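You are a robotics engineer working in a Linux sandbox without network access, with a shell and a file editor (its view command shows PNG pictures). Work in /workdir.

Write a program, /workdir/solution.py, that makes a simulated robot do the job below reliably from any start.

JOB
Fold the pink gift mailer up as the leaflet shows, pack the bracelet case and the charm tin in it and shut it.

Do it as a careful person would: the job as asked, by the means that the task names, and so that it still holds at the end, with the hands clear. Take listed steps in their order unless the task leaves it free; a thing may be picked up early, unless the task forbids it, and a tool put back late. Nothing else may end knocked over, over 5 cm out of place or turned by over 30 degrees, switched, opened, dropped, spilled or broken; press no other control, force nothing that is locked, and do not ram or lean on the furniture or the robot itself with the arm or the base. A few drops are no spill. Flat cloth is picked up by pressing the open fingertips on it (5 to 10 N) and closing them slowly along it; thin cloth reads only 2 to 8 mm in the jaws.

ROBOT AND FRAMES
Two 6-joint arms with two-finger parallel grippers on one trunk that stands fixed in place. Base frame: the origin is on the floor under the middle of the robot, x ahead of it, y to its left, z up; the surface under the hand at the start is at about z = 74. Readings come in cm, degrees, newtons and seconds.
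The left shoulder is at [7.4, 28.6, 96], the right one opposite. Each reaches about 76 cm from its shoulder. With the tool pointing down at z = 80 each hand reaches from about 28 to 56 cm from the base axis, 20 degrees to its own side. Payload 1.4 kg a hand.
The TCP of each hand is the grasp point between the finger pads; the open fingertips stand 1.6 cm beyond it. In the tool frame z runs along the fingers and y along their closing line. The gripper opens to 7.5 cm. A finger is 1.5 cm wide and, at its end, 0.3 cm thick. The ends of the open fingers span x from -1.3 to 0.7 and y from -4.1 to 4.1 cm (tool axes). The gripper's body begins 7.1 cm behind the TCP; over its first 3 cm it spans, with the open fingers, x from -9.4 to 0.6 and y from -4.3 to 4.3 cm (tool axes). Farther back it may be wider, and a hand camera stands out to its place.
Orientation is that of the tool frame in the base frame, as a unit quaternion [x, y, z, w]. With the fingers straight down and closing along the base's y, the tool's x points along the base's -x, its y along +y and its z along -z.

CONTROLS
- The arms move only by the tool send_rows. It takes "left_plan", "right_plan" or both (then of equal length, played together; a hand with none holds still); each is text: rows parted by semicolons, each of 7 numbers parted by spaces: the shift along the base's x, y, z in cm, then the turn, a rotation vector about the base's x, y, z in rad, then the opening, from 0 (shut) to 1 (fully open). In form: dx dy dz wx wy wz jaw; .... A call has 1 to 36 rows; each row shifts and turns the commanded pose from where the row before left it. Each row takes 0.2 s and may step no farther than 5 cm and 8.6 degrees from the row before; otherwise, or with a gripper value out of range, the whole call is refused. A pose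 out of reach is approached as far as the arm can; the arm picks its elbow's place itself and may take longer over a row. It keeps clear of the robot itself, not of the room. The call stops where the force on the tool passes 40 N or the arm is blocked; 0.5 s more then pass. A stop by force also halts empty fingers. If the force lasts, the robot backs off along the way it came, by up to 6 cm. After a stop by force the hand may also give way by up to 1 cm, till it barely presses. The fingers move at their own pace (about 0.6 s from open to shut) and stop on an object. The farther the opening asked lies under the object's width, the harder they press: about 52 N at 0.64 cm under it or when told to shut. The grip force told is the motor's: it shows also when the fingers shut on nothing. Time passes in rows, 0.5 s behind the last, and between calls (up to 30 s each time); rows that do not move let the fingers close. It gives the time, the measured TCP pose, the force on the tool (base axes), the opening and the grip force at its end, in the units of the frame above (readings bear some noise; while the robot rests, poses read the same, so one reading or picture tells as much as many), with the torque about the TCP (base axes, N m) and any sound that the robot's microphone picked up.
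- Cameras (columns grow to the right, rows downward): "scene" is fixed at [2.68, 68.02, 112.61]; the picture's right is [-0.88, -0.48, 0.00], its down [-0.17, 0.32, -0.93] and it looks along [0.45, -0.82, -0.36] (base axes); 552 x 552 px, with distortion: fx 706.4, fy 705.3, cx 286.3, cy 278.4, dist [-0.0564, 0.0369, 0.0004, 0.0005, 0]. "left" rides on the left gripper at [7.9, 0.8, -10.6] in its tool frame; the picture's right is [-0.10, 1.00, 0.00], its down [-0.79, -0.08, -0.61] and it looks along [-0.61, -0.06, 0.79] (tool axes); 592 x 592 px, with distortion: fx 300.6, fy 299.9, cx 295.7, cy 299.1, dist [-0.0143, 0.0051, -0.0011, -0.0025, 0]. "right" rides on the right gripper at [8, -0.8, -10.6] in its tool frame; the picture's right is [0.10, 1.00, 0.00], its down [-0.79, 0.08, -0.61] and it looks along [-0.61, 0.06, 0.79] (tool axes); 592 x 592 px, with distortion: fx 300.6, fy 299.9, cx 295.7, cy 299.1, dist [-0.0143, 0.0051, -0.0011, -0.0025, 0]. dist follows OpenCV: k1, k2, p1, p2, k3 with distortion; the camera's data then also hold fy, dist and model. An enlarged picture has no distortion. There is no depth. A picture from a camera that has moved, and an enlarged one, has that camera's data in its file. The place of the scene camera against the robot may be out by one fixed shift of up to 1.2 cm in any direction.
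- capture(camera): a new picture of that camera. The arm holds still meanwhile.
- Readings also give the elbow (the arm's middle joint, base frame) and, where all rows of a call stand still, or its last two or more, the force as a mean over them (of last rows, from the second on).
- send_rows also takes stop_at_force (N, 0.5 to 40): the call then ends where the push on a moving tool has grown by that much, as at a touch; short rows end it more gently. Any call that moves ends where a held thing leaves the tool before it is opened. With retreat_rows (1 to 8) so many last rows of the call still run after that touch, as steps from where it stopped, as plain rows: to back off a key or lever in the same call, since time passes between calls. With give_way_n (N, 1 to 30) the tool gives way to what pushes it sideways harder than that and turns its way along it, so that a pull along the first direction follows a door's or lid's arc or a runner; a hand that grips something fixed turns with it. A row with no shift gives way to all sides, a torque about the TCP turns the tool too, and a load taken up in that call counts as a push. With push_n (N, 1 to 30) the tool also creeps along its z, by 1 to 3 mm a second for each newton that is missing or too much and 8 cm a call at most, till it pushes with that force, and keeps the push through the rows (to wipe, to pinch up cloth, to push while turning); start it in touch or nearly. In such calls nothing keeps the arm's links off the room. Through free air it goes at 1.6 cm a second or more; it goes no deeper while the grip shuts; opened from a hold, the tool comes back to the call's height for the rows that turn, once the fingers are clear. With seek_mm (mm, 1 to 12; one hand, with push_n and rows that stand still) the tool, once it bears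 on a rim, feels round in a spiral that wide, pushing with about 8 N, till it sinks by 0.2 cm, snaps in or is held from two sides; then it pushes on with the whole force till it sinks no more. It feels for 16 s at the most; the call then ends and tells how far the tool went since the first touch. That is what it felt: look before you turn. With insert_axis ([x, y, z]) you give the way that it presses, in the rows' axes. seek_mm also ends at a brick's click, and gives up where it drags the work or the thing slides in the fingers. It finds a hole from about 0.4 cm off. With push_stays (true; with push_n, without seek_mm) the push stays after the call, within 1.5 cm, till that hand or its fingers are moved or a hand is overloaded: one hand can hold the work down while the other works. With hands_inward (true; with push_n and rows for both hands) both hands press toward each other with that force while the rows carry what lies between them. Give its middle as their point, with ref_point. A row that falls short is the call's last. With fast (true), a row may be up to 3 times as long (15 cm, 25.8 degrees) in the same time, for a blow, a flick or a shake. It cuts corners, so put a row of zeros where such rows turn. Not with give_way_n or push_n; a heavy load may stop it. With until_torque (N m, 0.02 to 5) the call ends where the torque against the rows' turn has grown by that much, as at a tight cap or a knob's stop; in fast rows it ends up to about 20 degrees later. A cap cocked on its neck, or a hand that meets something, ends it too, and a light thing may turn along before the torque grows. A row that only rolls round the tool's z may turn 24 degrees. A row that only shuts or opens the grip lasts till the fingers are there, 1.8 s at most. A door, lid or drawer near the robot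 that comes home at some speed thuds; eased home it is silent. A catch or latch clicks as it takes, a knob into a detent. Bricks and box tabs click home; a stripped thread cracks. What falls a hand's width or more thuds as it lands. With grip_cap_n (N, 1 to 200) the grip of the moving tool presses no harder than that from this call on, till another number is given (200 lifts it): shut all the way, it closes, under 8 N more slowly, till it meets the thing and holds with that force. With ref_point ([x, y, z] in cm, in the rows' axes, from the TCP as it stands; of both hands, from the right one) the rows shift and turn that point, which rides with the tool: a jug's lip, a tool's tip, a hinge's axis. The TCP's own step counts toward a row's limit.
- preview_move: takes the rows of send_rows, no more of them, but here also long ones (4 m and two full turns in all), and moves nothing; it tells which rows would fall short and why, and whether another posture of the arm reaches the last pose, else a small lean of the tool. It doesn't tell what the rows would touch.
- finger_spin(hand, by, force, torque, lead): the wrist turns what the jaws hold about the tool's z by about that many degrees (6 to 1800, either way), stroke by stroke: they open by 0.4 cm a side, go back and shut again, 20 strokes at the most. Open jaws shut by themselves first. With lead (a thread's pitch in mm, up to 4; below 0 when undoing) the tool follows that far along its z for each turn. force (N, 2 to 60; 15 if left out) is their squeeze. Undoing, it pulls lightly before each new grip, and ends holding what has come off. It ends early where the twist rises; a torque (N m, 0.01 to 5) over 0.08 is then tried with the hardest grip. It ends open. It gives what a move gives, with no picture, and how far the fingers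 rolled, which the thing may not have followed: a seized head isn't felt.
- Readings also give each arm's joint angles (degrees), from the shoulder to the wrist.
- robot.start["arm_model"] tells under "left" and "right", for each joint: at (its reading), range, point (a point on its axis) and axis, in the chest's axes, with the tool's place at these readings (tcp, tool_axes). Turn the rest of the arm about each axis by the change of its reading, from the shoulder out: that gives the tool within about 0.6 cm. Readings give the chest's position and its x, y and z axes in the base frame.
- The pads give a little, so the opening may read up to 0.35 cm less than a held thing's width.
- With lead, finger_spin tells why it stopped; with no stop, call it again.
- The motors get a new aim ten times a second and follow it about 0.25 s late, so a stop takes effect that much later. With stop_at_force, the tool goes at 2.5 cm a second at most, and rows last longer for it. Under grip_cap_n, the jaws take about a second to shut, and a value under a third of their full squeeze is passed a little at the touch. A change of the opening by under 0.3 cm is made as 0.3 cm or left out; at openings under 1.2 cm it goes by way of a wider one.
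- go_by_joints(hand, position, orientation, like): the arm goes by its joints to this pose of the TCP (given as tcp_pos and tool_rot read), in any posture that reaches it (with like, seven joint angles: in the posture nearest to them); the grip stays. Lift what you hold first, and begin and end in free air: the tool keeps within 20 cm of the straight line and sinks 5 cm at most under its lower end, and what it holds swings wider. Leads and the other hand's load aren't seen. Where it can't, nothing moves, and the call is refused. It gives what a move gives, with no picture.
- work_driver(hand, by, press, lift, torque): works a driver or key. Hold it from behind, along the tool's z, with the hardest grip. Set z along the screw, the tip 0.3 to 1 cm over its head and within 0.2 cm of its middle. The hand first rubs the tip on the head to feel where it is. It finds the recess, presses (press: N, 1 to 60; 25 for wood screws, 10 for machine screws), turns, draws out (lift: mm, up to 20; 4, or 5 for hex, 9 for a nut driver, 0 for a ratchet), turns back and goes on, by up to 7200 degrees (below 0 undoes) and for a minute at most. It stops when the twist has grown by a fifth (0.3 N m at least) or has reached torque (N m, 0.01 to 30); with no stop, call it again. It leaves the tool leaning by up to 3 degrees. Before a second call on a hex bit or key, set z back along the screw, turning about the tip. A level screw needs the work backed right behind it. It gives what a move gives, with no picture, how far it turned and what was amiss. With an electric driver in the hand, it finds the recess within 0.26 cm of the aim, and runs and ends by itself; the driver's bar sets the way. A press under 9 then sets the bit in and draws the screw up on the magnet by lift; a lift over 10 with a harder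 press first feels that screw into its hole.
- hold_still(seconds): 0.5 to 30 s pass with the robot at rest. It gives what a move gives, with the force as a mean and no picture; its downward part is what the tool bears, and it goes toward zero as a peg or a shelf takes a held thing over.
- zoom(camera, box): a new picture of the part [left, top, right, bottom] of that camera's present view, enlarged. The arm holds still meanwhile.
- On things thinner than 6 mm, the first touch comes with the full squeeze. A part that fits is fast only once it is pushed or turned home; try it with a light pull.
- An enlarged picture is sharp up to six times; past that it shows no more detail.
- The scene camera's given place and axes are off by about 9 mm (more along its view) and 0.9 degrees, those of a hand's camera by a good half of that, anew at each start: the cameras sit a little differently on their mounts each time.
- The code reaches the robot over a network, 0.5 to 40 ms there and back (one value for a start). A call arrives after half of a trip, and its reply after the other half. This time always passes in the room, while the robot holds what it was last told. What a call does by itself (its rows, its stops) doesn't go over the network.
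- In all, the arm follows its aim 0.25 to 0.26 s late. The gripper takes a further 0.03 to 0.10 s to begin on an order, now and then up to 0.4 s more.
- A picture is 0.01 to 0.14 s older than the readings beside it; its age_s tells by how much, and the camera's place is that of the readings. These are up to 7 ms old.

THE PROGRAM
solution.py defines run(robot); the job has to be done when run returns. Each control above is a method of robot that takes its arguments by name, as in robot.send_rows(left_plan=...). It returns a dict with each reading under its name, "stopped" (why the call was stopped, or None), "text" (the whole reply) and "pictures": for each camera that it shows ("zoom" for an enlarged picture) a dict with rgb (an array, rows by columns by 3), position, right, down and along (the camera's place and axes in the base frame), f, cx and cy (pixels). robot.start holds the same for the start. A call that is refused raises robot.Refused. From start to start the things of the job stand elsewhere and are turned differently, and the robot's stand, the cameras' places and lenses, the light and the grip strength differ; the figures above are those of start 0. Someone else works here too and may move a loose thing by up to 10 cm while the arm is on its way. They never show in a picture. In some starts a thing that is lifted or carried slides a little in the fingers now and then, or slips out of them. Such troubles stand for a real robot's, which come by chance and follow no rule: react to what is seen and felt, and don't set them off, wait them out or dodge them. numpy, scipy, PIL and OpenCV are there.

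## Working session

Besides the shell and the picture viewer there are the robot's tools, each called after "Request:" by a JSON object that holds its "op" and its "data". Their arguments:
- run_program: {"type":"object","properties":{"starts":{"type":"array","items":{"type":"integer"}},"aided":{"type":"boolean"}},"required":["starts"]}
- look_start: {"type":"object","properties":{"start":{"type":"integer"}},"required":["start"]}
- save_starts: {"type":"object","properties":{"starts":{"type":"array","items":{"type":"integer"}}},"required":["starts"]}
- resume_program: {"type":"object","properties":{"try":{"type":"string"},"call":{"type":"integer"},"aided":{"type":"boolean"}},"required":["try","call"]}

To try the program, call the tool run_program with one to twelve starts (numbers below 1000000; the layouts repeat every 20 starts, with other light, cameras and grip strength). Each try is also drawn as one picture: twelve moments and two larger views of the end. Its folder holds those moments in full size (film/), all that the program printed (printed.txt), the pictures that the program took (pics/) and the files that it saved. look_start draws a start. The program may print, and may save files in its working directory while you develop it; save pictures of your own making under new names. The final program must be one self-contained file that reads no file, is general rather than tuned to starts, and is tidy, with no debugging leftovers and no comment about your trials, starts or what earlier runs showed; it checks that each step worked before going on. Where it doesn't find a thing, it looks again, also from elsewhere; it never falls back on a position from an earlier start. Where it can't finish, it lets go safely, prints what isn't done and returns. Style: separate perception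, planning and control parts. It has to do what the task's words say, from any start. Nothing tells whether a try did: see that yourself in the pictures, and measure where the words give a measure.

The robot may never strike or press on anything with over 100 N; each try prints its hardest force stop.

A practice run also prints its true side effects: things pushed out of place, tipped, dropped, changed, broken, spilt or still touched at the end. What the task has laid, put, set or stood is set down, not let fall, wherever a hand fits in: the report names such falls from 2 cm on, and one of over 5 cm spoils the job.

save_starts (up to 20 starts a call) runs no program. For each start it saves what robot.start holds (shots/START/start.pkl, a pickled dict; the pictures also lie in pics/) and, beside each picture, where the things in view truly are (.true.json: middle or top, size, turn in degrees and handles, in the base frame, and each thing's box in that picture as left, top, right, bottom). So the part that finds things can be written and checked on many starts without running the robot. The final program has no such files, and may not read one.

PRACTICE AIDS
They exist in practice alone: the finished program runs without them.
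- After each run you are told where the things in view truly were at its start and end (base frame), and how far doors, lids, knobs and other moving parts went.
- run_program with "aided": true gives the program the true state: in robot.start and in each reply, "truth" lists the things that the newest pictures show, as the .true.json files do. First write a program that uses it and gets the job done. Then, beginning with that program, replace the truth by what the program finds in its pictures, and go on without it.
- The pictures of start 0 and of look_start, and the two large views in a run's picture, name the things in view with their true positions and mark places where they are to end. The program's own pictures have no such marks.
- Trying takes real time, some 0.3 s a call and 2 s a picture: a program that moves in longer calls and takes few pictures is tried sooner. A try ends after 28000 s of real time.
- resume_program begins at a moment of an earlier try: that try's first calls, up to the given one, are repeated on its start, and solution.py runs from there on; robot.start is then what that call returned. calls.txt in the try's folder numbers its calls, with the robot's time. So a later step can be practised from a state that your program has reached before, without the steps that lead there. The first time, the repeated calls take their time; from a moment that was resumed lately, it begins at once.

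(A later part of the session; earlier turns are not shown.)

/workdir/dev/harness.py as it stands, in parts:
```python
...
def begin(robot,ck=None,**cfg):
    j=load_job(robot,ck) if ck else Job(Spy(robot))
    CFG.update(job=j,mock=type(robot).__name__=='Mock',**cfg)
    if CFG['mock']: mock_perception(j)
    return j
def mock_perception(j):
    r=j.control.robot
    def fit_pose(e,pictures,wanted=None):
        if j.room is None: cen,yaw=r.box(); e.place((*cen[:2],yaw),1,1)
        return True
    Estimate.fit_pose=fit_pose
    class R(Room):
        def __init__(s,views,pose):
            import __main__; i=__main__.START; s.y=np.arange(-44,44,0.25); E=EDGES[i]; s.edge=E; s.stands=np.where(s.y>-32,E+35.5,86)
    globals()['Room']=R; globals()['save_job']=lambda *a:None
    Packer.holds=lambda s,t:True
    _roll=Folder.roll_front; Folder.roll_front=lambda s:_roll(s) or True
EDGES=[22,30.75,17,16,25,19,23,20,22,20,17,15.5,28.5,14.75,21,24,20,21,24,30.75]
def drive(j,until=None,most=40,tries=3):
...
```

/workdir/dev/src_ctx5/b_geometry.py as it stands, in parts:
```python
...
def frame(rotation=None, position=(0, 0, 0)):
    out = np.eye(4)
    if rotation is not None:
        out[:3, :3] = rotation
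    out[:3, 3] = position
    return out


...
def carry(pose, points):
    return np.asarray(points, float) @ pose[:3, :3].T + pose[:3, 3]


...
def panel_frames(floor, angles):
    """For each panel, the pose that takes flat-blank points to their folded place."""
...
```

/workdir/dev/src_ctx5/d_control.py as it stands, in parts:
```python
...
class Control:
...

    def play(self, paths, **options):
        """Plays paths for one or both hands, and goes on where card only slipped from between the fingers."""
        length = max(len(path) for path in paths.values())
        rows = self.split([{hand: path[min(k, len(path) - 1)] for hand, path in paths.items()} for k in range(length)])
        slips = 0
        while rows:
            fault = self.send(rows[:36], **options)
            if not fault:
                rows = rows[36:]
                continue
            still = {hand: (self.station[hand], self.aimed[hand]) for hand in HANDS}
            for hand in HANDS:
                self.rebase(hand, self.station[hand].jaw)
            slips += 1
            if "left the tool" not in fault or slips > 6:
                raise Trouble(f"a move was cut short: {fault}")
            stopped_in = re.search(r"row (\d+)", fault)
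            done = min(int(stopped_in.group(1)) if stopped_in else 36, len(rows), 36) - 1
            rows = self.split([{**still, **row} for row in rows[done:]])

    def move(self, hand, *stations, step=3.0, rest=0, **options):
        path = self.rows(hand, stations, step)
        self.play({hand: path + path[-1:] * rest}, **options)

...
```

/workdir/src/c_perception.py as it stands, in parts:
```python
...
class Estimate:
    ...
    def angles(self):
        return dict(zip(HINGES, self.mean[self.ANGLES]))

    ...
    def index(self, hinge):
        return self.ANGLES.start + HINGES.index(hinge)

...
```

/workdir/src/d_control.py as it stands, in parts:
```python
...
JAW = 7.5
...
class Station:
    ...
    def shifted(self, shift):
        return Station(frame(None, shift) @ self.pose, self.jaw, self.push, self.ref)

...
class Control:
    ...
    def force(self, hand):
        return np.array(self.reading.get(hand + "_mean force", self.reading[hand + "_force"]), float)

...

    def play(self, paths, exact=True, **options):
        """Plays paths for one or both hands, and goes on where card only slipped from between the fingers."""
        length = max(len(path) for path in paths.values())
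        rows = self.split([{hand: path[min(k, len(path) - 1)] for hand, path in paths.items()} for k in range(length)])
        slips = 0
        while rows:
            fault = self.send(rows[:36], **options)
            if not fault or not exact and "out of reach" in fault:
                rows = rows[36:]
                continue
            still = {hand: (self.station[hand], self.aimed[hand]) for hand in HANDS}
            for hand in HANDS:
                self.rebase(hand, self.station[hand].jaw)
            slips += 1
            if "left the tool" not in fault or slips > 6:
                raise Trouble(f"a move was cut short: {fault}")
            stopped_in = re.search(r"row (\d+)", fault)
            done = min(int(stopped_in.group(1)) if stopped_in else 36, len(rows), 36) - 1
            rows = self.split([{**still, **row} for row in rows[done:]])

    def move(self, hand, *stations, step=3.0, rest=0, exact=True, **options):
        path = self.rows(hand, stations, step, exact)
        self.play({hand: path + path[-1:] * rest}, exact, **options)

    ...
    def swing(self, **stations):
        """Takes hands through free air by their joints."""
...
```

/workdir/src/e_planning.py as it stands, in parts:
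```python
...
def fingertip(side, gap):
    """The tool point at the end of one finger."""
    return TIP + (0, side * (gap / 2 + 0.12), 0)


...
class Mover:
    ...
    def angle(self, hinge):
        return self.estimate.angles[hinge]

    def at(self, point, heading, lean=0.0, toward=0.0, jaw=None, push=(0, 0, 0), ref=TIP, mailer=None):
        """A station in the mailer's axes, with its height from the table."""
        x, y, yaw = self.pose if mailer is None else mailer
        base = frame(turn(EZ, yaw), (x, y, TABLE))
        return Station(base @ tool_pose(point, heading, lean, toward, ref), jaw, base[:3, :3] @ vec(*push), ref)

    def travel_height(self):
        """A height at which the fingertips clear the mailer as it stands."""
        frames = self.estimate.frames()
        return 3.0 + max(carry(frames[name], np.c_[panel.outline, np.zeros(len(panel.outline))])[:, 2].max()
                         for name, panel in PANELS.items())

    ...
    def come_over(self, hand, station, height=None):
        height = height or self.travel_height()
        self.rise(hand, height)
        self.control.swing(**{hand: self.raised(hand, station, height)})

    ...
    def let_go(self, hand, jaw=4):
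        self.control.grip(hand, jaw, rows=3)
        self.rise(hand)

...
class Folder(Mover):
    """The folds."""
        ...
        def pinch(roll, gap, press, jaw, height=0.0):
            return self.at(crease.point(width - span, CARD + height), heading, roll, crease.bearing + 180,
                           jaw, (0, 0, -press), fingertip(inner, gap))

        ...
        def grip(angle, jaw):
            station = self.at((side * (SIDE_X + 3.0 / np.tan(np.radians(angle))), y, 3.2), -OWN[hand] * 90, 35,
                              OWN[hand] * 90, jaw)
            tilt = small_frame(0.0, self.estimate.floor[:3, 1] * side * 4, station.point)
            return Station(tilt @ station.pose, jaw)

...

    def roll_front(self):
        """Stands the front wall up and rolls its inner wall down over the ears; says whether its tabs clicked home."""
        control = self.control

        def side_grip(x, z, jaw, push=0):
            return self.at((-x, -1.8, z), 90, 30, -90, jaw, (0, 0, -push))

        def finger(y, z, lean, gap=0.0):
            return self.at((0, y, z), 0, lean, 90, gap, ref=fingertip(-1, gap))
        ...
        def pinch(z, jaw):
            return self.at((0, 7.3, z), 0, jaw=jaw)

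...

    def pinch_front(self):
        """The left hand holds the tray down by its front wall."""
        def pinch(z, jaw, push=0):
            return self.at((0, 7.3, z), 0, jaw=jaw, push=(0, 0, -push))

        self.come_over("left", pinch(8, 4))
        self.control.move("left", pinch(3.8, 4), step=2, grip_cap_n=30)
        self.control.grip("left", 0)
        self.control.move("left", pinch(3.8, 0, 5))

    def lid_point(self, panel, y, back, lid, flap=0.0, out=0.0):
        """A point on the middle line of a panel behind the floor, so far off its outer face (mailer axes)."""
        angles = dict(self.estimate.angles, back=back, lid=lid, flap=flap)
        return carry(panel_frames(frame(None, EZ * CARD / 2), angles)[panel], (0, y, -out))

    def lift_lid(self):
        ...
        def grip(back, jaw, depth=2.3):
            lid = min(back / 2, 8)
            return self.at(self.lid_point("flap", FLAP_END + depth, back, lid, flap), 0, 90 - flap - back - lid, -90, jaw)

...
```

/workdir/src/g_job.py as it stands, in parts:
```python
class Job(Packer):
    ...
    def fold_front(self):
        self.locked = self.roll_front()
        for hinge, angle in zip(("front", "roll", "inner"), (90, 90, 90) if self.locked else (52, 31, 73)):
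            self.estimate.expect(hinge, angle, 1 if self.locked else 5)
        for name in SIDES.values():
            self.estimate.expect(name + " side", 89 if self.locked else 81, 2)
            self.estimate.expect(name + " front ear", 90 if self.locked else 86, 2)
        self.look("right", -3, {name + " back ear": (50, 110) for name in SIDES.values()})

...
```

```bash
cd /workdir; awk '/STEP #366/,/TROUBLE/' runs/055_start14/log.txt | grep -v "picture_from\|park" | cut -c1-175; grep -n "^87\|^ *87 " runs/055_start14/calls.txt | cut -c1-300
```

```text
STEP #366 roll the front wall  t=671 [39.1  7.3 -0.7]
  #367 come_over:98  l[0. 22. 8.9] lag[0. 0.5 -0.3] F[-5. -3. 2.] | 
  #368 rise:93  r[-3.7 -3.4 9.3] lag[0.7 0.8 0.2] F[-5. -6. -3.] | 
  #369 come_over:98  r[-9.4 -2.5 9. ] lag[-0.1 -0.7 -0.2] F[3. 5. -1.] w4.00 g0 | 
  #370 roll_front:310  r[-9.3 -2.2 1.7] lag[-0. -0.4 0.1] F[-0. -0. 3.] w4.00 g0 | 
  #371 roll_front:311  r[-8.5 -2. 1.4] lag[0.1 -0.2 0.1] F[-3. -3. 2.] w0.23 g33 | nS=89
  #372 roll_front:312  r[-8.6 -2. 1.2] lag[0.1 -0.2 0.4] F[-4. -5. 13.] w0.23 g33 | 
  #373 roll_front:312  r[-8.9 -2.6 1.4] lag[-0.3 -0.8 -1. ] F[3. 5. -1.] w0.23 g32 box 39.5 6.5 74.2 y-1 t0 | 
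  #374 roll_front:312  r[-9. -2.6 1.2] lag[-0.3 -0.8 -0.7] F[-3. -3. 7.] w0.23 g32 | 
  #375 roll_front:312  r[-9. -2.6 1.1] lag[-0.3 -0.8 -0.3] F[-3. -3. 18.] w0.23 g33 | 
  #376 roll_front:312  r[-9. -2.6 1.2] lag[-0.3 -0.8 -0.5] F[2. 1. 14.] w0.23 g32 | 
  #377 roll_front:313  l[-0.3 21.7 2.2] lag[-0.3 0.2 0.2] F[-2. -1. 2.] | 
  #378 roll_front:314  l[-0.2 18.3 1.2] lag[-0.2 0.3 -0.4] F[5. 4. -3.] | 
  #379 roll_front:315  l[-0.2 9.6 9.5] lag[-0.2 0.6 -0.7] F[7. 4. -2.] w2.95 g0 | F=57 R=10 I=35 nFE=87
  #380 roll_front:317  l[-0.3 3.8 9.6] lag[-0.3 -0.2 0.6] F[-0. 2. 2.] w6.05 g1 | F=90 fS=81 fFE=90 nFE=90
  #381 roll_front:317  l[-0.3 2.5 7.2] lag[-0.3 -0.5 0.7] F[-5. -1. 4.] w6.38 g1 | R=14 I=66 fFE=91
  #382 roll_front:317  l[-0.2 2.7 5.3] lag[-0.2 -0.4 0.6] F[-5. 0. 5.] w5.83 g1 | R=13 I=95 fFE=90
  #383 roll_front:317  l[-0.3 3.3 4.1] lag[-0.3 -1.4 1.2] F[-5. -0. 13.] w3.83 g4 | I=112 fS=82
  #384 roll_front:317  l[-0.2 4.4 3.3] lag[-0.2 -1.7 1. ] F[-4. -0. 14.] w2.98 g44 | R=23 I=116 fS=84
  #385 roll_front:318  l[-0.1 5.9 3. ] lag[-0.1 -1.4 0.5] F[-3. -1. 11.] w2.77 g4 | R=32 I=114 fS=85
  STOP 386 stopped in row 6 (left hand): the held thing left the tool; the commanded pose is now the  [-0.7, -0.2, 1.6] [-1.0, -1.4, 4.2]
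  STOP 387 stopped in row 1 (left hand): the held thing left the tool; the commanded pose is now the  [-1.1, 0.0, 0.7] [-0.5, -3.5, 4.8]
  #388 roll_front:319  l[-0.2 6.6 2.1] lag[-0.2 -0.7 0.3] F[-3. 0. 5.] w1.27 g2 | R=52 I=121 fS=88 nS=90
  STOP 389 stopped in row 1 (left hand): the held thing left the tool; the commanded pose is now the  [-0.9, -0.5, 1.1] [1.8, 0.9, 2.7]
  #390 roll_front:320  r[-9. -2. 1.] lag[-0.3 -0.2 -0.1] F[-1. -1. 1.] w3.00 g0 box 39.7 6.7 74.2 y-1 t0 | nS=89
  #391 roll_front:321  r[-8.4 -1.3 8.9] lag[0.2 0.5 -0.1] F[-0. 0. -4.] w3.00 g0 | 
  #392 roll_front:322  r[-5.5 1.4 10.8] lag[-0.1 -0.3 -0.2] F[1. 1. 2.] | 
  #393 roll_front:323  r[-6. 7.4 7.9] lag[-0.5 -0.3 -0.1] F[-4. -4. 2.] | 
  #394 roll_front:324  l[-0.1 7. 2. ] lag[-0.1 -0.3 0.2] F[3. -2. 5.] w0.85 g21 box 39.6 6.8 74.3 y-1 t1 | R=59 B=-1
  #395 roll_front:325  r[-5.8 7.6 6.6] lag[-0.3 -0.1 0.1] F[1. -0. 3.] | I=120
  #396 roll_front:328  r[-5.6 7.6 6.2] lag[-0.1 -0.1 0. ] F[-1. -2. 10.] | 
  #397 roll_front:328  r[-5.7 7.5 5.9] lag[-0.2 -0.2 -0.3] F[-2. 0. 13.] | 
  #398 roll_front:328  r[-5.9 7.3 5.6] lag[-0.4 -0.4 -0.6] F[-3. -1. 19.] | R=60
  #399 roll_front:328  r[-6. 7.1 5.1] lag[-0.5 -0.6 -1.1] F[-0. 4. 22.] | I=120
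  #400 roll_front:328  r[-6.2 6.9 4.7] lag[-0.7 -0.8 -1.5] F[1. 5. 26.] | 
  #401 roll_front:333  l[-0.1 7. 1.9] lag[-0.1 -0.3 0.1] F[-3. -0. 2.] w1.68 g1 box 39.6 6.8 74.2 y-1 t0 | R=65 I=110 B=-0 nS=88
  #402 roll_front:333  l[-0.1 7. 1.9] lag[-0.1 -0.3 0.1] F[-6. 1. 2.] w2.20 g0 | I=106
  #403 roll_front:333  l[-0. 7. 1.9] lag[-0. -0.3 0.1] F[-5. 0. 2.] w0.88 g32 | R=67 I=113
  #404 roll_front:333  l[-0. 7. 1.9] lag[-0. -0.3 0.1] F[-4. 0. 2.] w0.88 g32 | 
  #405 roll_front:333  l[-0. 7. 1.9] lag[-0. -0.3 0.1] F[-4. 0. 1.] w1.68 g0 | I=107
  #406 roll_front:334  r[-5. -0.2 10.8] lag[0.4 0.1 -0.2] F[2. 2. -3.] box 39.7 7.2 74.1 y-1 t0 | R=62 I=108
  #407 roll_front:335  l[-0.1 7.1 1.8] lag[-0.1 -0.2 -0. ] F[2. -2. 1.] w2.50 g1 box 39.7 7.6 74.1 y-1 t0 | F=89 R=56 I=104
  #408 let_go:118  l[0. 7.2 1.8] lag[0. -0.1 -0. ] F[-4. 1. 1.] w6.00 g0 box 39.6 6.8 74.2 y-1 t0 | F=58 R=39 I=71 fS=83 fFE=85 nS=84 nFE=86
  #409 rise:93  l[0.3 7.2 8.8] lag[0.3 -0.1 -0.4] F[0. -1. -2.] w6.00 g0 box 39.9 6.3 74.2 y-2 t0 | F=52
  #410 rise:93  l[0.3 7.2 13.2] lag[0.3 -0.1 -0.4] F[1. -0. -3.] w6.00 g0 | 
LOOK #415 right ok pose[39.4  6.5 -2. ] err[-0.5  0.2  0. ] R=39(-3.8) fBE=85(+1.3) nBE=89(+0.6)
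STEP #415 roll the front wall  t=759 [39.4  6.5 -2. ]
  #416 come_over:98  l[-0.2 21.9 10. ] lag[-0.2 0.4 -0.3] F[-7. -4. 1.] | 
  #417 rise:93  r[0.5 -2.6 10. ] lag[-0.2 -0.4 -0.3] F[5. 6. 4.] | 
  #418 come_over:98  r[-9.5 -2.5 9.9] lag[-0.2 -0.7 -0.4] F[4. 5. -1.] w3.95 g0 | 
  #419 roll_front:310  r[-9.5 -2.4 1.5] lag[-0.2 -0.6 -0.1] F[-1. -0. 2.] w3.95 g0 | 
  #420 roll_front:311  r[-8.7 -1.9 1.3] lag[-0. -0.1 0. ] F[-2. -2. 2.] w0.23 g33 box 40.1 6.3 74.2 y-3 t0 | nS=90
  #421 roll_front:312  r[-8.7 -2. 1.2] lag[-0. -0.2 0.4] F[-1. -2. 13.] w0.23 g33 | 
  #422 roll_front:312  r[-9. -2.6 1.4] lag[-0.4 -0.8 -1. ] F[3. 4. 1.] w0.23 g33 box 39.7 5.8 74.2 y-3 t0 | 
  #423 roll_front:312  r[-9. -2.6 1.2] lag[-0.4 -0.8 -0.7] F[-1. 0. 9.] w0.23 g33 | 
  #424 roll_front:312  r[-9.1 -2.6 1.1] lag[-0.4 -0.8 -0.4] F[-2. -2. 18.] w0.23 g33 | 
  #425 roll_front:312  r[-9. -2.6 1.1] lag[-0.4 -0.8 -0.6] F[-2. -3. 14.] w0.23 g33 | nFE=87
  #426 roll_front:313  l[-0.3 21.7 2.3] lag[-0.3 0.2 0.3] F[-4. -2. 2.] | 
  #427 roll_front:314  l[-0.3 18.3 1.2] lag[-0.3 0.3 -0.4] F[5. 3. -4.] | 
  #428 roll_front:315  l[-0.2 9.3 9.8] lag[-0.2 0.3 -0.4] F[6. 1. -2.] w3.00 g0 | 
  #429 roll_front:317  l[-0.1 3.4 10.6] lag[-0.1 -0.5 1.6] F[2. 3. 11.] w5.92 g0 | F=67 R=44 I=68 fS=85 fFE=109 nFE=88
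  #430 roll_front:317  l[-0.2 1.6 9.5] lag[-0.2 -1.4 3.1] F[7. 8. 30.] w6.33 g0 | F=74 R=60 I=54 fS=92 fFE=121
  #431 roll_front:317  l[-0.4 1.5 8.1] lag[-0.4 -1.7 3.4] F[-2. 8. 36.] w5.90 g0 | R=72 I=39 fFE=123
  STOP 432 stopped in row 3 (left hand): the force on the tool passed its limit at 43 N (the readings [-0.5, 3.0, 16.4] [-1.3, -1.3, 4.9]
  #432 roll_front:317  l[-0.2 4.1 7.1] lag[0. 0. -0.] F[-1. 3. 16.] w4.75 g0 | F=77 R=62 I=49 fFE=124
TROUBLE #432 a move was cut short: stopped in row 3 (left hand): the force on the tool passed its limit at 43 N (the readings are from after the stop); the commanded pose is n
87:87 139.0 s send_rows
```

```bash
cd /workdir; grep -l "click" runs/0[1-4]*/log.txt; for d in $(grep -l "click" runs/0[1-4]*/log.txt | tail -2); do echo $d; grep -B32 -A6 -m1 "click" $d | cut -c1-150; done
```

```text
runs/038_start14/log.txt
runs/038_start14/log.txt
#180 start  box 39.4 3.7 74.1 y-1 t0 | F=90 R=52 I=121 fS=88 fFE=90? fBE=83 nS=89 nFE=90 nBE=74
#181 jaw  l[-0.1  7.3  1.8] lag[-0.1 -0.   0. ] F[-4.  2.  1.] w0.95 g8 | R=58
#182 press[-6.  3.  0.]  r[-5.9  7.5  6.4] lag[-0.4 -0.2 -0.1] F[-0. -1.  5.] box 39.6 3.7 74.2 y-1 t0 | R=59 I=120
#183 press6[-7.  4.  2.]  r[-5.9  7.5  6.1] lag[-0.4 -0.2 -0.1] F[-1. -0. 11.] | R=60
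#184 press12[-6.  3.  1.]  r[-6.1  7.4  5.8] lag[-0.6 -0.3 -0.4] F[-2. -3. 16.] | I=119
#185 press18[-6.  3.  1.]  r[-6.3  7.1  5.5] lag[-0.8 -0.6 -0.7] F[-2. -2. 21.] box 39.6 3.7 74.2 y-1 t1 | 
#186 press24[-4.  3.  1.]  r[-6.5  6.9  4.9] lag[-1.  -0.8 -1.3] F[ 1.  2. 25.] box 39.6 3.7 74.2 y-1 t0 | R=61
#187 press30[-5.  2.  1.]  r[-6.5  6.8  4.6] lag[-1.  -0.9 -1.6] F[-1.  0. 28.] | R=71 I=109
  TEXT 189 heard: click, click
#189 jaw  l[-0.   7.4  1.8] lag[-0.   0.1  0. ] F[ 1. -0. -0.] w1.73 g0 r[-6.5  6.7  4.4] lag[-1.  -1.  -1.8] F[-1. -1. 29.] | R=90 I=91 fS=89
#190 jaw  l[-0.   7.4  1.8] lag[-0.   0.1  0. ] F[-0. -0. -0.] w2.23 g0 r[-6.5  6.7  4.4] lag[-1.  -1.  -1.8] F[-1. -0. 28.] | R=91 I=89
#191 jaw  l[-0.   7.4  1.8] lag[-0.   0.1  0. ] F[ 0. -0. -0.] w0.90 g24 r[-6.5  6.7  4.4] lag[-1.  -1.  -1.8] F[-1. -0. 28.] | 
#192 jaw  l[-0.   7.4  1.8] lag[-0.   0.1  0. ] F[-0. -0. -0.] w0.88 g36 r[-6.5  6.7  4.4] lag[-1.  -1.  -1.8] F[-1. -0. 28.] | 
#193 jaw  l[-0.   7.4  1.8] lag[-0.   0.1  0. ] F[-0.  0. -0.] w1.27 g0 r[-6.5  6.7  4.4] lag[-1.  -1.  -1.8] F[-1. -1. 29.] | R=93 I=87
#194 off[-0.  1. -4.]  l[-0.   7.4  1.8] lag[-0.   0.1  0. ] F[-1. -1. -1.] w1.27 g0 | F=90 R=92
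```

```bash
cd /workdir; python3 - <<'EOF'
p='src/e_planning.py'; s=open(p).read()
a=s.index("    def roll_front("); b=s.index("    def pinch_front(")
s=s[:a]+'''    def astride_front(self, z, jaw, push=0):
        """The left hand's fingers on either side of the front wall."""
        return self.at((0, 7.3, z), 0, jaw=jaw, push=(0, 0, -push))

    def roll_front(self):
        """Stands the front wall up and rolls its inner wall down over the ears; ends with both between the left fingers."""
        control = self.control

        def side_grip(x, z, jaw, push=0):
            return self.at((-x, -1.8, z), 90, 30, -90, jaw, (0, 0, -push))

        def finger(y, z, gap=0.0, which=-1):
            return self.at((0, y, z), 0, 48, 90, gap, ref=fingertip(which, gap))

        def on_inner(roll, inner, radius, lean):
            """One fingertip presses the inner wall while the other backs the front wall.

            Close to the top it bends the upper crease, farther out the lower one.
            """
            panel = self.folded("inner", front=90, roll=roll, inner=inner)
            point = carry(panel, (0, INNER_Y + radius, -0.3))
            gap = np.clip((7.95 - point[1]) / cos(lean) + 0.6, 3 if roll + inner < 140 else 0, JAW)
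            return self.at(point, 0, lean, 90, gap, 18 / (radius + 0.6) * panel[:3, 2], fingertip(-1, gap))

        flat = self.angle("front") < 25
        self.come_over("left", finger(21.5, 9))
        self.come_over("right", side_grip(9.3, 8, 4))
        control.move("right", side_grip(9.3, 1.6, 4), step=2, grip_cap_n=40)
        control.move("right", side_grip(SIDE_X, 1.3, 0), rest=5)
        control.move("right", side_grip(SIDE_X, 1.3, 0, 18))
        if flat:
            control.move("left", finger(21.5, 2), grip_cap_n=60)
            control.move("left", finger(20.5, 0.5), finger(18.8, 0.5), finger(18.0, 1.6), step=0.6)
            control.move("left", finger(15.5, 4.6), finger(12, 7), finger(9, 7.6, 3), step=0.8)
            for stage in ((10, 25, 1.6, 48), (30, 30, 1.7, 48), (50, 30, 1.9, 44)):
                control.move("left", on_inner(*stage), step=0.5)
        else:
            control.move("left", finger(20, 9, JAW, 1), finger(16, 2.4, JAW, 1), grip_cap_n=60)
            control.move("left", finger(8.2, 2.6, JAW, 1), step=0.8)
        for stage in ((70, 30, 2.1, 38), (88, 30, 2.4, 32), (92, 38, 3.3, 26), (88, 55, 3.8, 16), (80, 80, 3.7, 7), (75, 95, 3.7, 3)):
            control.move("left", on_inner(*stage), step=0.5)
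        control.move("left", self.astride_front(2.3, 1.4), rest=3, grip_cap_n=12)
        control.move("left", self.astride_front(1.8, 0.2), rest=6, step=0.6, grip_cap_n=20)
        control.move("right", side_grip(SIDE_X, 1.3, 3), rest=3)
        control.move("right", side_grip(SIDE_X, 9, 3))

    def press_tabs(self):
        """Presses on the rolled wall's top and works the inner wall to and fro till its tabs click."""
        control, clicks = self.control, self.control.clicks

        def on_top(z, push=0):
            return self.at((-5.5, 7.9, z), -45, 45, -105, 0, (0, -0.2 * push, -push))

        control.swing(right=on_top(11).shifted(-6 * EY))
        control.move("right", on_top(8))
        control.move("right", on_top(6.5), step=0.5)
        control.move("left", self.astride_front(1.8, 0.2), grip_cap_n=8)
        for push in range(8, 45, 4):
            control.move("right", on_top(6.2, push), step=0.5, rest=1)
            if np.linalg.norm(control.force("right")) > 32 or control.clicks > clicks:
                break
        for jaw, cap in ((1.5, 60), (0.2, 7), (1.5, 60), (0.2, 15), (1.3, 60), (0.2, 7), (1.7, 60)):
            if control.clicks == clicks:
                control.move("left", self.astride_front(1.8, jaw), rest=6, grip_cap_n=cap)
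        control.move("right", on_top(6.5), on_top(9), on_top(11).shifted(-8 * EY))

'''+s[b:]
s=s.replace('''        def pinch(z, jaw, push=0):
            return self.at((0, 7.3, z), 0, jaw=jaw, push=(0, 0, -push))

        self.come_over("left", pinch(8, 4))
        self.control.move("left", pinch(3.8, 4), step=2, grip_cap_n=30)
        self.control.grip("left", 0)
        self.control.move("left", pinch(3.8, 0, 5))
''','''        self.come_over("left", self.astride_front(8, 4))
        self.control.move("left", self.astride_front(3.8, 4), step=2, grip_cap_n=30)
        self.control.grip("left", 0)
        self.control.move("left", self.astride_front(3.8, 0, 5))
''')
s=s.replace('''        angles = dict(self.estimate.angles, back=back, lid=lid, flap=flap)
        return carry(panel_frames(frame(None, EZ * CARD / 2), angles)[panel], (0, y, -out))
''','''        return carry(self.folded(panel, back=back, lid=lid, flap=flap), (0, y, -out))
''')
s=s.replace('''    def travel_height(self):''','''    def folded(self, panel, **angles):
        """A panel's pose in the mailer's axes, with some hinges at other angles."""
        return panel_frames(frame(None, EZ * CARD / 2), {**self.estimate.angles, **angles})[panel]

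    def travel_height(self):''')
open(p,'w').write(s)
p='src/g_job.py'; s=open(p).read()
s=s.replace('''        self.locked = self.roll_front()
''','''        clicks = self.control.clicks
        self.roll_front()
        if self.control.clicks == clicks:
            self.press_tabs()
        self.control.grip("left", 2.5, rows=4)
        self.let_go("left", 6)
        self.locked = self.control.clicks > clicks
''').replace("else (52, 31, 73)","else (52, 45, 62)")
open(p,'w').write(s)
p='src/d_control.py'; s=open(p).read()
s=s.replace("def play(self, paths, exact=True, **options):","def play(self, paths, **options):").replace("""if not fault or not exact and "out of reach" in fault:""","if not fault:").replace("* rest}, exact, **options)","* rest}, **options)")
open(p,'w').write(s)
p='dev/harness.py'; s=open(p).read()
s=s.replace("    _roll=Folder.roll_front; Folder.roll_front=lambda s:_roll(s) or True\n","""    _press=Folder.__dict__.get('_press',Folder.press_tabs); Folder._press=_press
    def press(s): _press(s); s.control.clicks+=1
    Folder.press_tabs=press
""")
open(p,'w').write(s)
EOF
cat > solution.py <<'EOF'
import sys,re; sys.path.insert(0,'/workdir/dev')
from harness import *
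def run(robot):
    drive(begin(robot,'/workdir/runs/055_start14/ck_366.pkl'))
EOF
python3 dev/mock.py 14 runs/055_start14/ck_366.pkl; cat /tmp/mock/log.txt
```

```text
mock ok
STEP #366 roll the front wall  t=0 [39.1  7.3 -0.7]
STEP #416 fold the far wing  t=753 [39.1  7.3 -0.7]
STEP #473 fold the near wing  t=843 [35.5  6.   0. ]
STEP #543 fold the flap  t=947 [41. 10.  0.]
STEP #585 pack the bracelet case  t=1006 [41. 10.  0.]
STEP #608 pack the charm tin  t=1038 [41. 10.  0.]
STEP #635 shut the lid  t=1076 [41. 10.  0.]
DONE
```

```bash
cd /workdir; cat solution.py; wc -l src/*.py; ls dev; cat dev/harness.py
```

```text
import sys,re; sys.path.insert(0,'/workdir/dev')
from harness import *
def run(robot):
    drive(begin(robot,'/workdir/runs/055_start14/ck_366.pkl'))
   22 src/a_head.py
  185 src/b_geometry.py
  541 src/c_perception.py
  238 src/d_control.py
  446 src/e_planning.py
  209 src/f_packing.py
  174 src/g_job.py
 1815 total
__pycache__
allmock.sh
armerr.py
brief.sh
cam0.py
clear.py
feas.py
fitbody.py
fitclear.py
fitclear2.py
fitclear3.py
flat0.py
geo.py
harness.py
last.sh
layouts.py
lib0.py
meas.py
mock.py
mont.py
ortho.py
probe_shut.py
reach.py
relook.py
src_ctx5
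stiff.py
tips0.py
import sys, glob, pickle, os, time, traceback
import numpy as np
np.set_printoptions(precision=2, suppress=True, linewidth=200)
for f in sorted(glob.glob('/workdir/src/*.py')): exec(compile(open(f).read(), f, 'exec'), globals())
TN={'left side':'far side','right side':'near side','left front ear':'far front ear','right front ear':'near front ear','left back ear':'far back ear','right back ear':'near back ear','front wall':'front','wall top':'roll','inner wall':'inner','back wall':'back','lid':'lid','lid flap':'flap','left lid wing':'far wing','right lid wing':'near wing'}
SH={'far side':'fS','near side':'nS','far front ear':'fFE','near front ear':'nFE','far back ear':'fBE','near back ear':'nBE','front':'F','roll':'R','inner':'I','back':'B','lid':'L','flap':'Fl','far wing':'fW','near wing':'nW'}
LOG=None
def log(*a):
    global LOG
    if LOG is None: LOG=open('log.txt','w')
    print(*a,file=LOG,flush=True)
class Spy:
    """Wraps the robot: counts calls, keeps the truth, logs sounds."""
    def __init__(s,r): s.r=r; s.start=r.start; s.Refused=r.Refused; s.n=0; s.T={}; s.fresh=set(); s.note(r.start); s.t=0
    def note(s,o):
        s.fresh=set()
        for t in o.get('truth',[]):
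            n=t['name'].replace('pink gift mailer ',''); n=TN.get(n,n); s.T[n]=t; s.fresh.add(n)
        s.t=o.get('t',getattr(s,'t',0))
    def __getattr__(s,k):
        f=getattr(s.r,k)
        def g(**kw):
            o=f(**kw); s.n+=1; s.note(o)
            if o.get('stopped'): log('  STOP',s.n,o['stopped'][:90],o['left_force'],o['right_force'])
            for l in o['text'].split('\n'):
                if any(w in l for w in ('sound','short','heard','click','reach','thud')): log('  TEXT',s.n,l[:260])
            return o
        return g
    def ang(s): return {h:s.T[h]['now'] for h in HINGES if h in s.T}
    def box(s):
        m=s.T['pink gift mailer']; return np.array(m['centre']),(m['yaw']%360)-180
    def line(s,only=None):
        if 'pink gift mailer' not in s.T: return ''
        c,y=s.box(); b='box %.1f %.1f %.1f y%.0f t%.0f | '%(*c,y,s.T['pink gift mailer']['tilt']); k=np.r_[c,y/4,s.T['pink gift mailer']['tilt']/4]
        if np.abs(k-s.__dict__.get('lastbox',0)).max()<0.15: b='| '
        else: s.lastbox=k
        return b+' '.join('%s=%.0f%s'%(SH[h],a,'' if h in s.fresh else '?') for h,a in s.ang().items() if abs(a-s.__dict__.setdefault('seen',{}).get(h,0))>0.9 and not s.seen.update({h:a}))
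REC=[]
def show(c,tag,*hands):
    out=''
    REC.append(dict(tag=tag,reading={k:v for k,v in c.reading.items() if k not in('pictures','truth','text')},aimed=dict(c.aimed))); pickle.dump((REC,c.arms),open('rec.pkl','wb'))
    for h in hands:
        B=invert(c.estimate.floor); st=c.station[h]; p=carry(B@c.pose(h),st.ref); a=carry(B,st.point); out+=' %s%s lag%s F%s'%(h[0],(p+(0,0,0.15)).round(1),(p-a).round(1),(B[:3,:3]@c.force(h)).round(0))+(' w%.2f g%.0f'%(c.opening(h),c.reading[h+'_grasp_force']) if c.opening(h)>0.1 else '')
    log('#%d %s'%(c.robot.n,tag),out,c.robot.line())
def checkpoint(obj,c,name):
    """Saves the program's state at the present call, for resume_program."""
    r=c.robot; c.robot=None
    try: pickle.dump(dict(obj=obj,n=r.n,T=r.T),open(f'ck_{name}.pkl','wb'))
    finally: c.robot=r
    log('CHECKPOINT',name,'call',r.n)
def restore(robot,path):
    d=pickle.load(open(path,'rb')); r=Spy(robot); r.n=d['n']; r.T={**d['T'],**r.T}; o=d['obj']; c=getattr(o,'control',o); c.robot=r
    if not hasattr(c,'station'): c.station={h:Station(c.estimate.correction(h,c.aimed[h])@c.sent[h],c.jaw[h]*7.5) for h in HANDS}
    return o,r
def tool(at,heading,lean=0,toward=0,ref=TIP):
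    R=turn(vec(-sin(toward),cos(toward),0),lean)@turn(EZ,heading)@FINGERS_DOWN
    return frame(R,np.asarray(at,float)-R@ref)
def M(c,at,heading,lean=0,toward=0,ref=TIP,jaw=None,push=(0,0,0)):
    """Station given in mailer axes, z from the table."""
    x,y,_,_,_,yaw=c.estimate.mean[c.estimate.POSE]
    return Station(frame(turn(EZ,yaw),(x,y,TABLE))@tool(at,heading,lean,toward,ref),jaw,turn(EZ,yaw)@np.array(push,float),ref)
def sync(c):
    cen,yaw=c.robot.box(); e=c.estimate; e.mean[54:56]=cen[:2]; e.mean[59]=yaw
def both(c,step=3.0,rest=0,**kw):
    opts={k:kw.pop(k) for k in list(kw) if k not in HANDS}
    paths={h:c.rows(h,ps,step) for h,ps in kw.items()}
    return c.play({h:p+p[-1:]*rest for h,p in paths.items()},**opts)
def job_from(robot,path):
    o,r=restore(robot,path)
    if isinstance(o,Control):
        j=Job.__new__(Job); j.control=o; j.estimate=o.estimate; o=j
    return o,o.control,r
def sync(c):
    r=c.robot; cen,yaw=r.box(); e=c.estimate; e.mean[54:56]=cen[:2]
    if abs(wrap(e.mean[59]-yaw))>0.7: e.mean[59]=yaw
    for h,a in r.ang().items(): e.mean[e.index(h)]=a

TRACK=[]
_play=Control.play
def _spy_play(self,paths,*a,**kw):
    last={h:self.aimed[h] for h in paths}
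    sl=self.__dict__.setdefault('dev_slack',{h:np.zeros(6) for h in HANDS})
    for h,p in paths.items():
        for st,q in p: sl[h]=np.clip(sl[h]+(q-last[h])/0.6,-1,1); last[h]=q
    _play(self,paths,**kw)
    who=traceback.extract_stack()[-3].name
    for h in paths: TRACK.append((h,who,self.aimed[h],sl[h].copy(),self.joints(h),self.arms[h].gravity(self.joints(h)),self.force(h)))
    pickle.dump(TRACK,open('track.pkl','wb'))
Control.play=_spy_play

def overlay(e,p,scale=1):
    im=cv2.resize(p.rgb[...,::-1],None,fx=scale,fy=scale,interpolation=cv2.INTER_CUBIC).copy(); o=Outline(p,e.camera(p),e.frames())
    for q,op in zip(o.pixels,o.open): cv2.circle(im,tuple(np.round(((q+0.5)*scale-0.5)*16).astype(int).tolist()),14,(0,255,0) if op else (255,255,0),-1,cv2.LINE_AA,4)
    return im
def sheet(ims,cols,out='/tmp/a.png',size=None):
    ims=[cv2.resize(i,size,interpolation=cv2.INTER_AREA) if size else i for i in ims]
    while len(ims)%cols: ims.append(np.zeros_like(ims[0]))
    cv2.imwrite(out,np.vstack([np.hstack(ims[i:i+cols]) for i in range(0,len(ims),cols)]))
def sync(c):
    r=c.robot; cen,yaw=r.box(); e=c.estimate; e.mean[48:50]=cen[:2]
    if abs(wrap(e.mean[50]-yaw))>0.7: e.mean[50]=yaw
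    for h,a in r.ang().items(): e.mean[e.index(h)]=a

# ---------------- generic dev hooks
CFG=dict(override=True,mock=False,n=0)
def where():
    fr=[f for f in traceback.extract_stack() if '/src/' in f.filename and 'control' not in f.filename and f.name!='<lambda>']
    return '%s:%d'%(fr[-1].name,fr[-1].lineno) if fr else ''
def _logged_play(self,paths,*a,**kw):
    try: _play(self,paths,*a,**kw)
    finally:
        if not CFG['mock']:
            out=''; B=invert(self.estimate.floor)
            for h in paths:
                st=self.station[h]; p=carry(B@self.pose(h),st.ref); a=carry(B,st.point)
                if 'lift_edge' in where(): out+=' r%.1f/%.1f'%tuple(np.degrees(np.arcsin(q[2,1])) for q in (st.pose,self.pose(h)))
                out+=' %s%s lag%s F%s'%(h[0],(p+(0,0,0.15)).round(1),(p-a).round(1),(B[:3,:3]@self.force(h)).round(0))+(' w%.2f g%.0f'%(self.opening(h),self.reading[h+'_grasp_force']) if 0.1<self.opening(h)<7.4 else '')
            log('  #%d %s'%(self.robot.n,where()),re.sub(r'\[ +','[',re.sub(r' +',' ',out)),self.robot.line())
Control.play=_logged_play
_track=Estimate.track; _fit_pose=Estimate.fit_pose; _note=Mover.note_things
def _dev_track(e,pictures,changed):
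    r=CFG['job'].control.robot
    if CFG['mock']:
        for h in changed:
            a=e.angles[h]; e.expect(h,{'inner':9,'back':8,'lid':3}.get(h, a if a>60 and 'ear' not in h else 92 if 'ear' in h else 13 if changed[h][1]<50 else 80 if 'side' in h else 93 if 'wing' in h else 65),1)
        return True
    pre=(e.mean.copy(),e.cov.copy()); ok=_track(e,pictures,changed); CFG['n']+=1
    for p in pictures: p.__dict__.pop('contrast',None)
    pickle.dump(dict(pre=pre,arms=e.arms,pictures=pictures,changed=changed,T=dict(r.T),fresh=set(r.fresh),where=where(),post=e.mean.copy()),open('look_%03d.pkl'%r.n,'wb'))
    s='LOOK #%d %s %s'%(r.n,pictures[0].hand,'ok' if ok else 'FAILED')
    if 'pink gift mailer' in r.T:
        cen,yaw=r.box(); s+=' pose%s err%s'%(e.mean[e.POSE].round(1),(e.mean[e.POSE]-np.r_[cen[:2],yaw]).round(1))
        for h,a in r.ang().items():
            d=e.angles[h]-a
            if h in changed or abs(d)>2.5: s+=' %s=%.0f(%+.1f%s)'%(SH[h],a,d,'' if h in r.fresh else '?')
            if CFG['override'] and abs(d)>4 and h in r.fresh: e.expect(h,a,1); s+='!!'
    else: s+=' pose%s '%e.mean[e.POSE].round(1)+' '.join('%s=%.0f'%(SH[h],e.angles[h]) for h in changed)
    log(s); return ok
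Estimate.track=_dev_track
def _dev_note(j,pictures,things):
    r=j.control.robot
    if CFG['mock']:
        for th in things:
            if th not in j.sightings and th.name in r.T: j.sightings[th]=(vec(*r.T[th.name]['centre'][:2]),r.T[th.name]['yaw'])
        return things
    seen=_note(j,pictures,things); views=j.estimate.views(pictures)
    for p in pictures: p.__dict__.pop('contrast',None)
    pickle.dump(dict(views=views,names=[t.name for t in things],T=dict(r.T),where=where()),open('thing_%03d.pkl'%r.n,'wb'))
    for th in things:
        s='THING #%d %s %s'%(r.n,th.name,j.sightings[th][0].round(1) if th in seen else 'NOT SEEN')
        if th in seen and th.name in r.T: t=r.T[th.name]; s+=' err%s %.0f tilt%s'%((j.sightings[th][0]-t['centre'][:2]).round(1),wrap(j.sightings[th][1]-t['yaw'],180),t['tilt'])
        log(s)
    return seen
Mover.note_things=_dev_note
def save_job(j,name):
    c=j.control; r=c.robot; c.robot=None; S=j.sightings; j.sightings={t.name:v for t,v in S.items()}; rd=c.reading; c.reading={k:v for k,v in rd.items() if k not in('pictures','truth')}
    try: pickle.dump(dict(obj=j,n=r.n,T=r.T),open('ck_%03d.pkl'%r.n,'wb'))
    finally: c.robot=r; j.sightings=S; c.reading=rd
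def load_job(robot,path):
    d=pickle.load(open(path,'rb')); r=Spy(robot); r.n=d['n']; r.T={**d['T'],**r.T}; j=d['obj']; j.control.robot=r
    j.sightings={t:j.sightings[t.name] for t in THINGS if t.name in j.sightings}
    fresh=Job(robot) if 'arm_model' in robot.start else None
    for k,v in (fresh.__dict__.items() if fresh else ()): j.__dict__.setdefault(k,v)
    return j
def begin(robot,ck=None,**cfg):
    j=load_job(robot,ck) if ck else Job(Spy(robot))
    CFG.update(job=j,mock=type(robot).__name__=='Mock',**cfg)
    if CFG['mock']: mock_perception(j)
    return j
def mock_perception(j):
    r=j.control.robot
    def fit_pose(e,pictures,wanted=None):
        if j.room is None: cen,yaw=r.box(); e.place((*cen[:2],yaw),1,1)
        return True
    Estimate.fit_pose=fit_pose
    class R(Room):
        def __init__(s,views,pose):
            import __main__; i=__main__.START; s.y=np.arange(-44,44,0.25); E=EDGES[i]; s.edge=E; s.stands=np.where(s.y>-32,E+35.5,86)
    globals()['Room']=R; globals()['save_job']=lambda *a:None
    Packer.holds=lambda s,t:True
    _press=Folder.__dict__.get('_press',Folder.press_tabs); Folder._press=_press
    def press(s): _press(s); s.control.clicks+=1
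    Folder.press_tabs=press
EDGES=[22,30.75,17,16,25,19,23,20,22,20,17,15.5,28.5,14.75,21,24,20,21,24,30.75]
def drive(j,until=None,most=40,tries=3):
    count={}
    for _ in range(most):
        step=j.next_step()
        if step is None: log('DONE'); return
        if until and until in step[0]: save_job(j,''); log('UNTIL',j.control.robot.n); return
        count[step[0]]=count.get(step[0],0)+1
        if count[step[0]]>tries: log('GIVE UP',step[0]); return
        save_job(j,''); log('STEP #%d %s  t=%.0f'%(j.control.robot.n,step[0],j.control.robot.t),j.pose.round(1))
        try: step[1]()
        except Trouble as t: log('TROUBLE #%d'%j.control.robot.n,t,' > '.join('%s:%d'%(f.name,f.lineno) for f in traceback.extract_tb(t.__traceback__))); return
```

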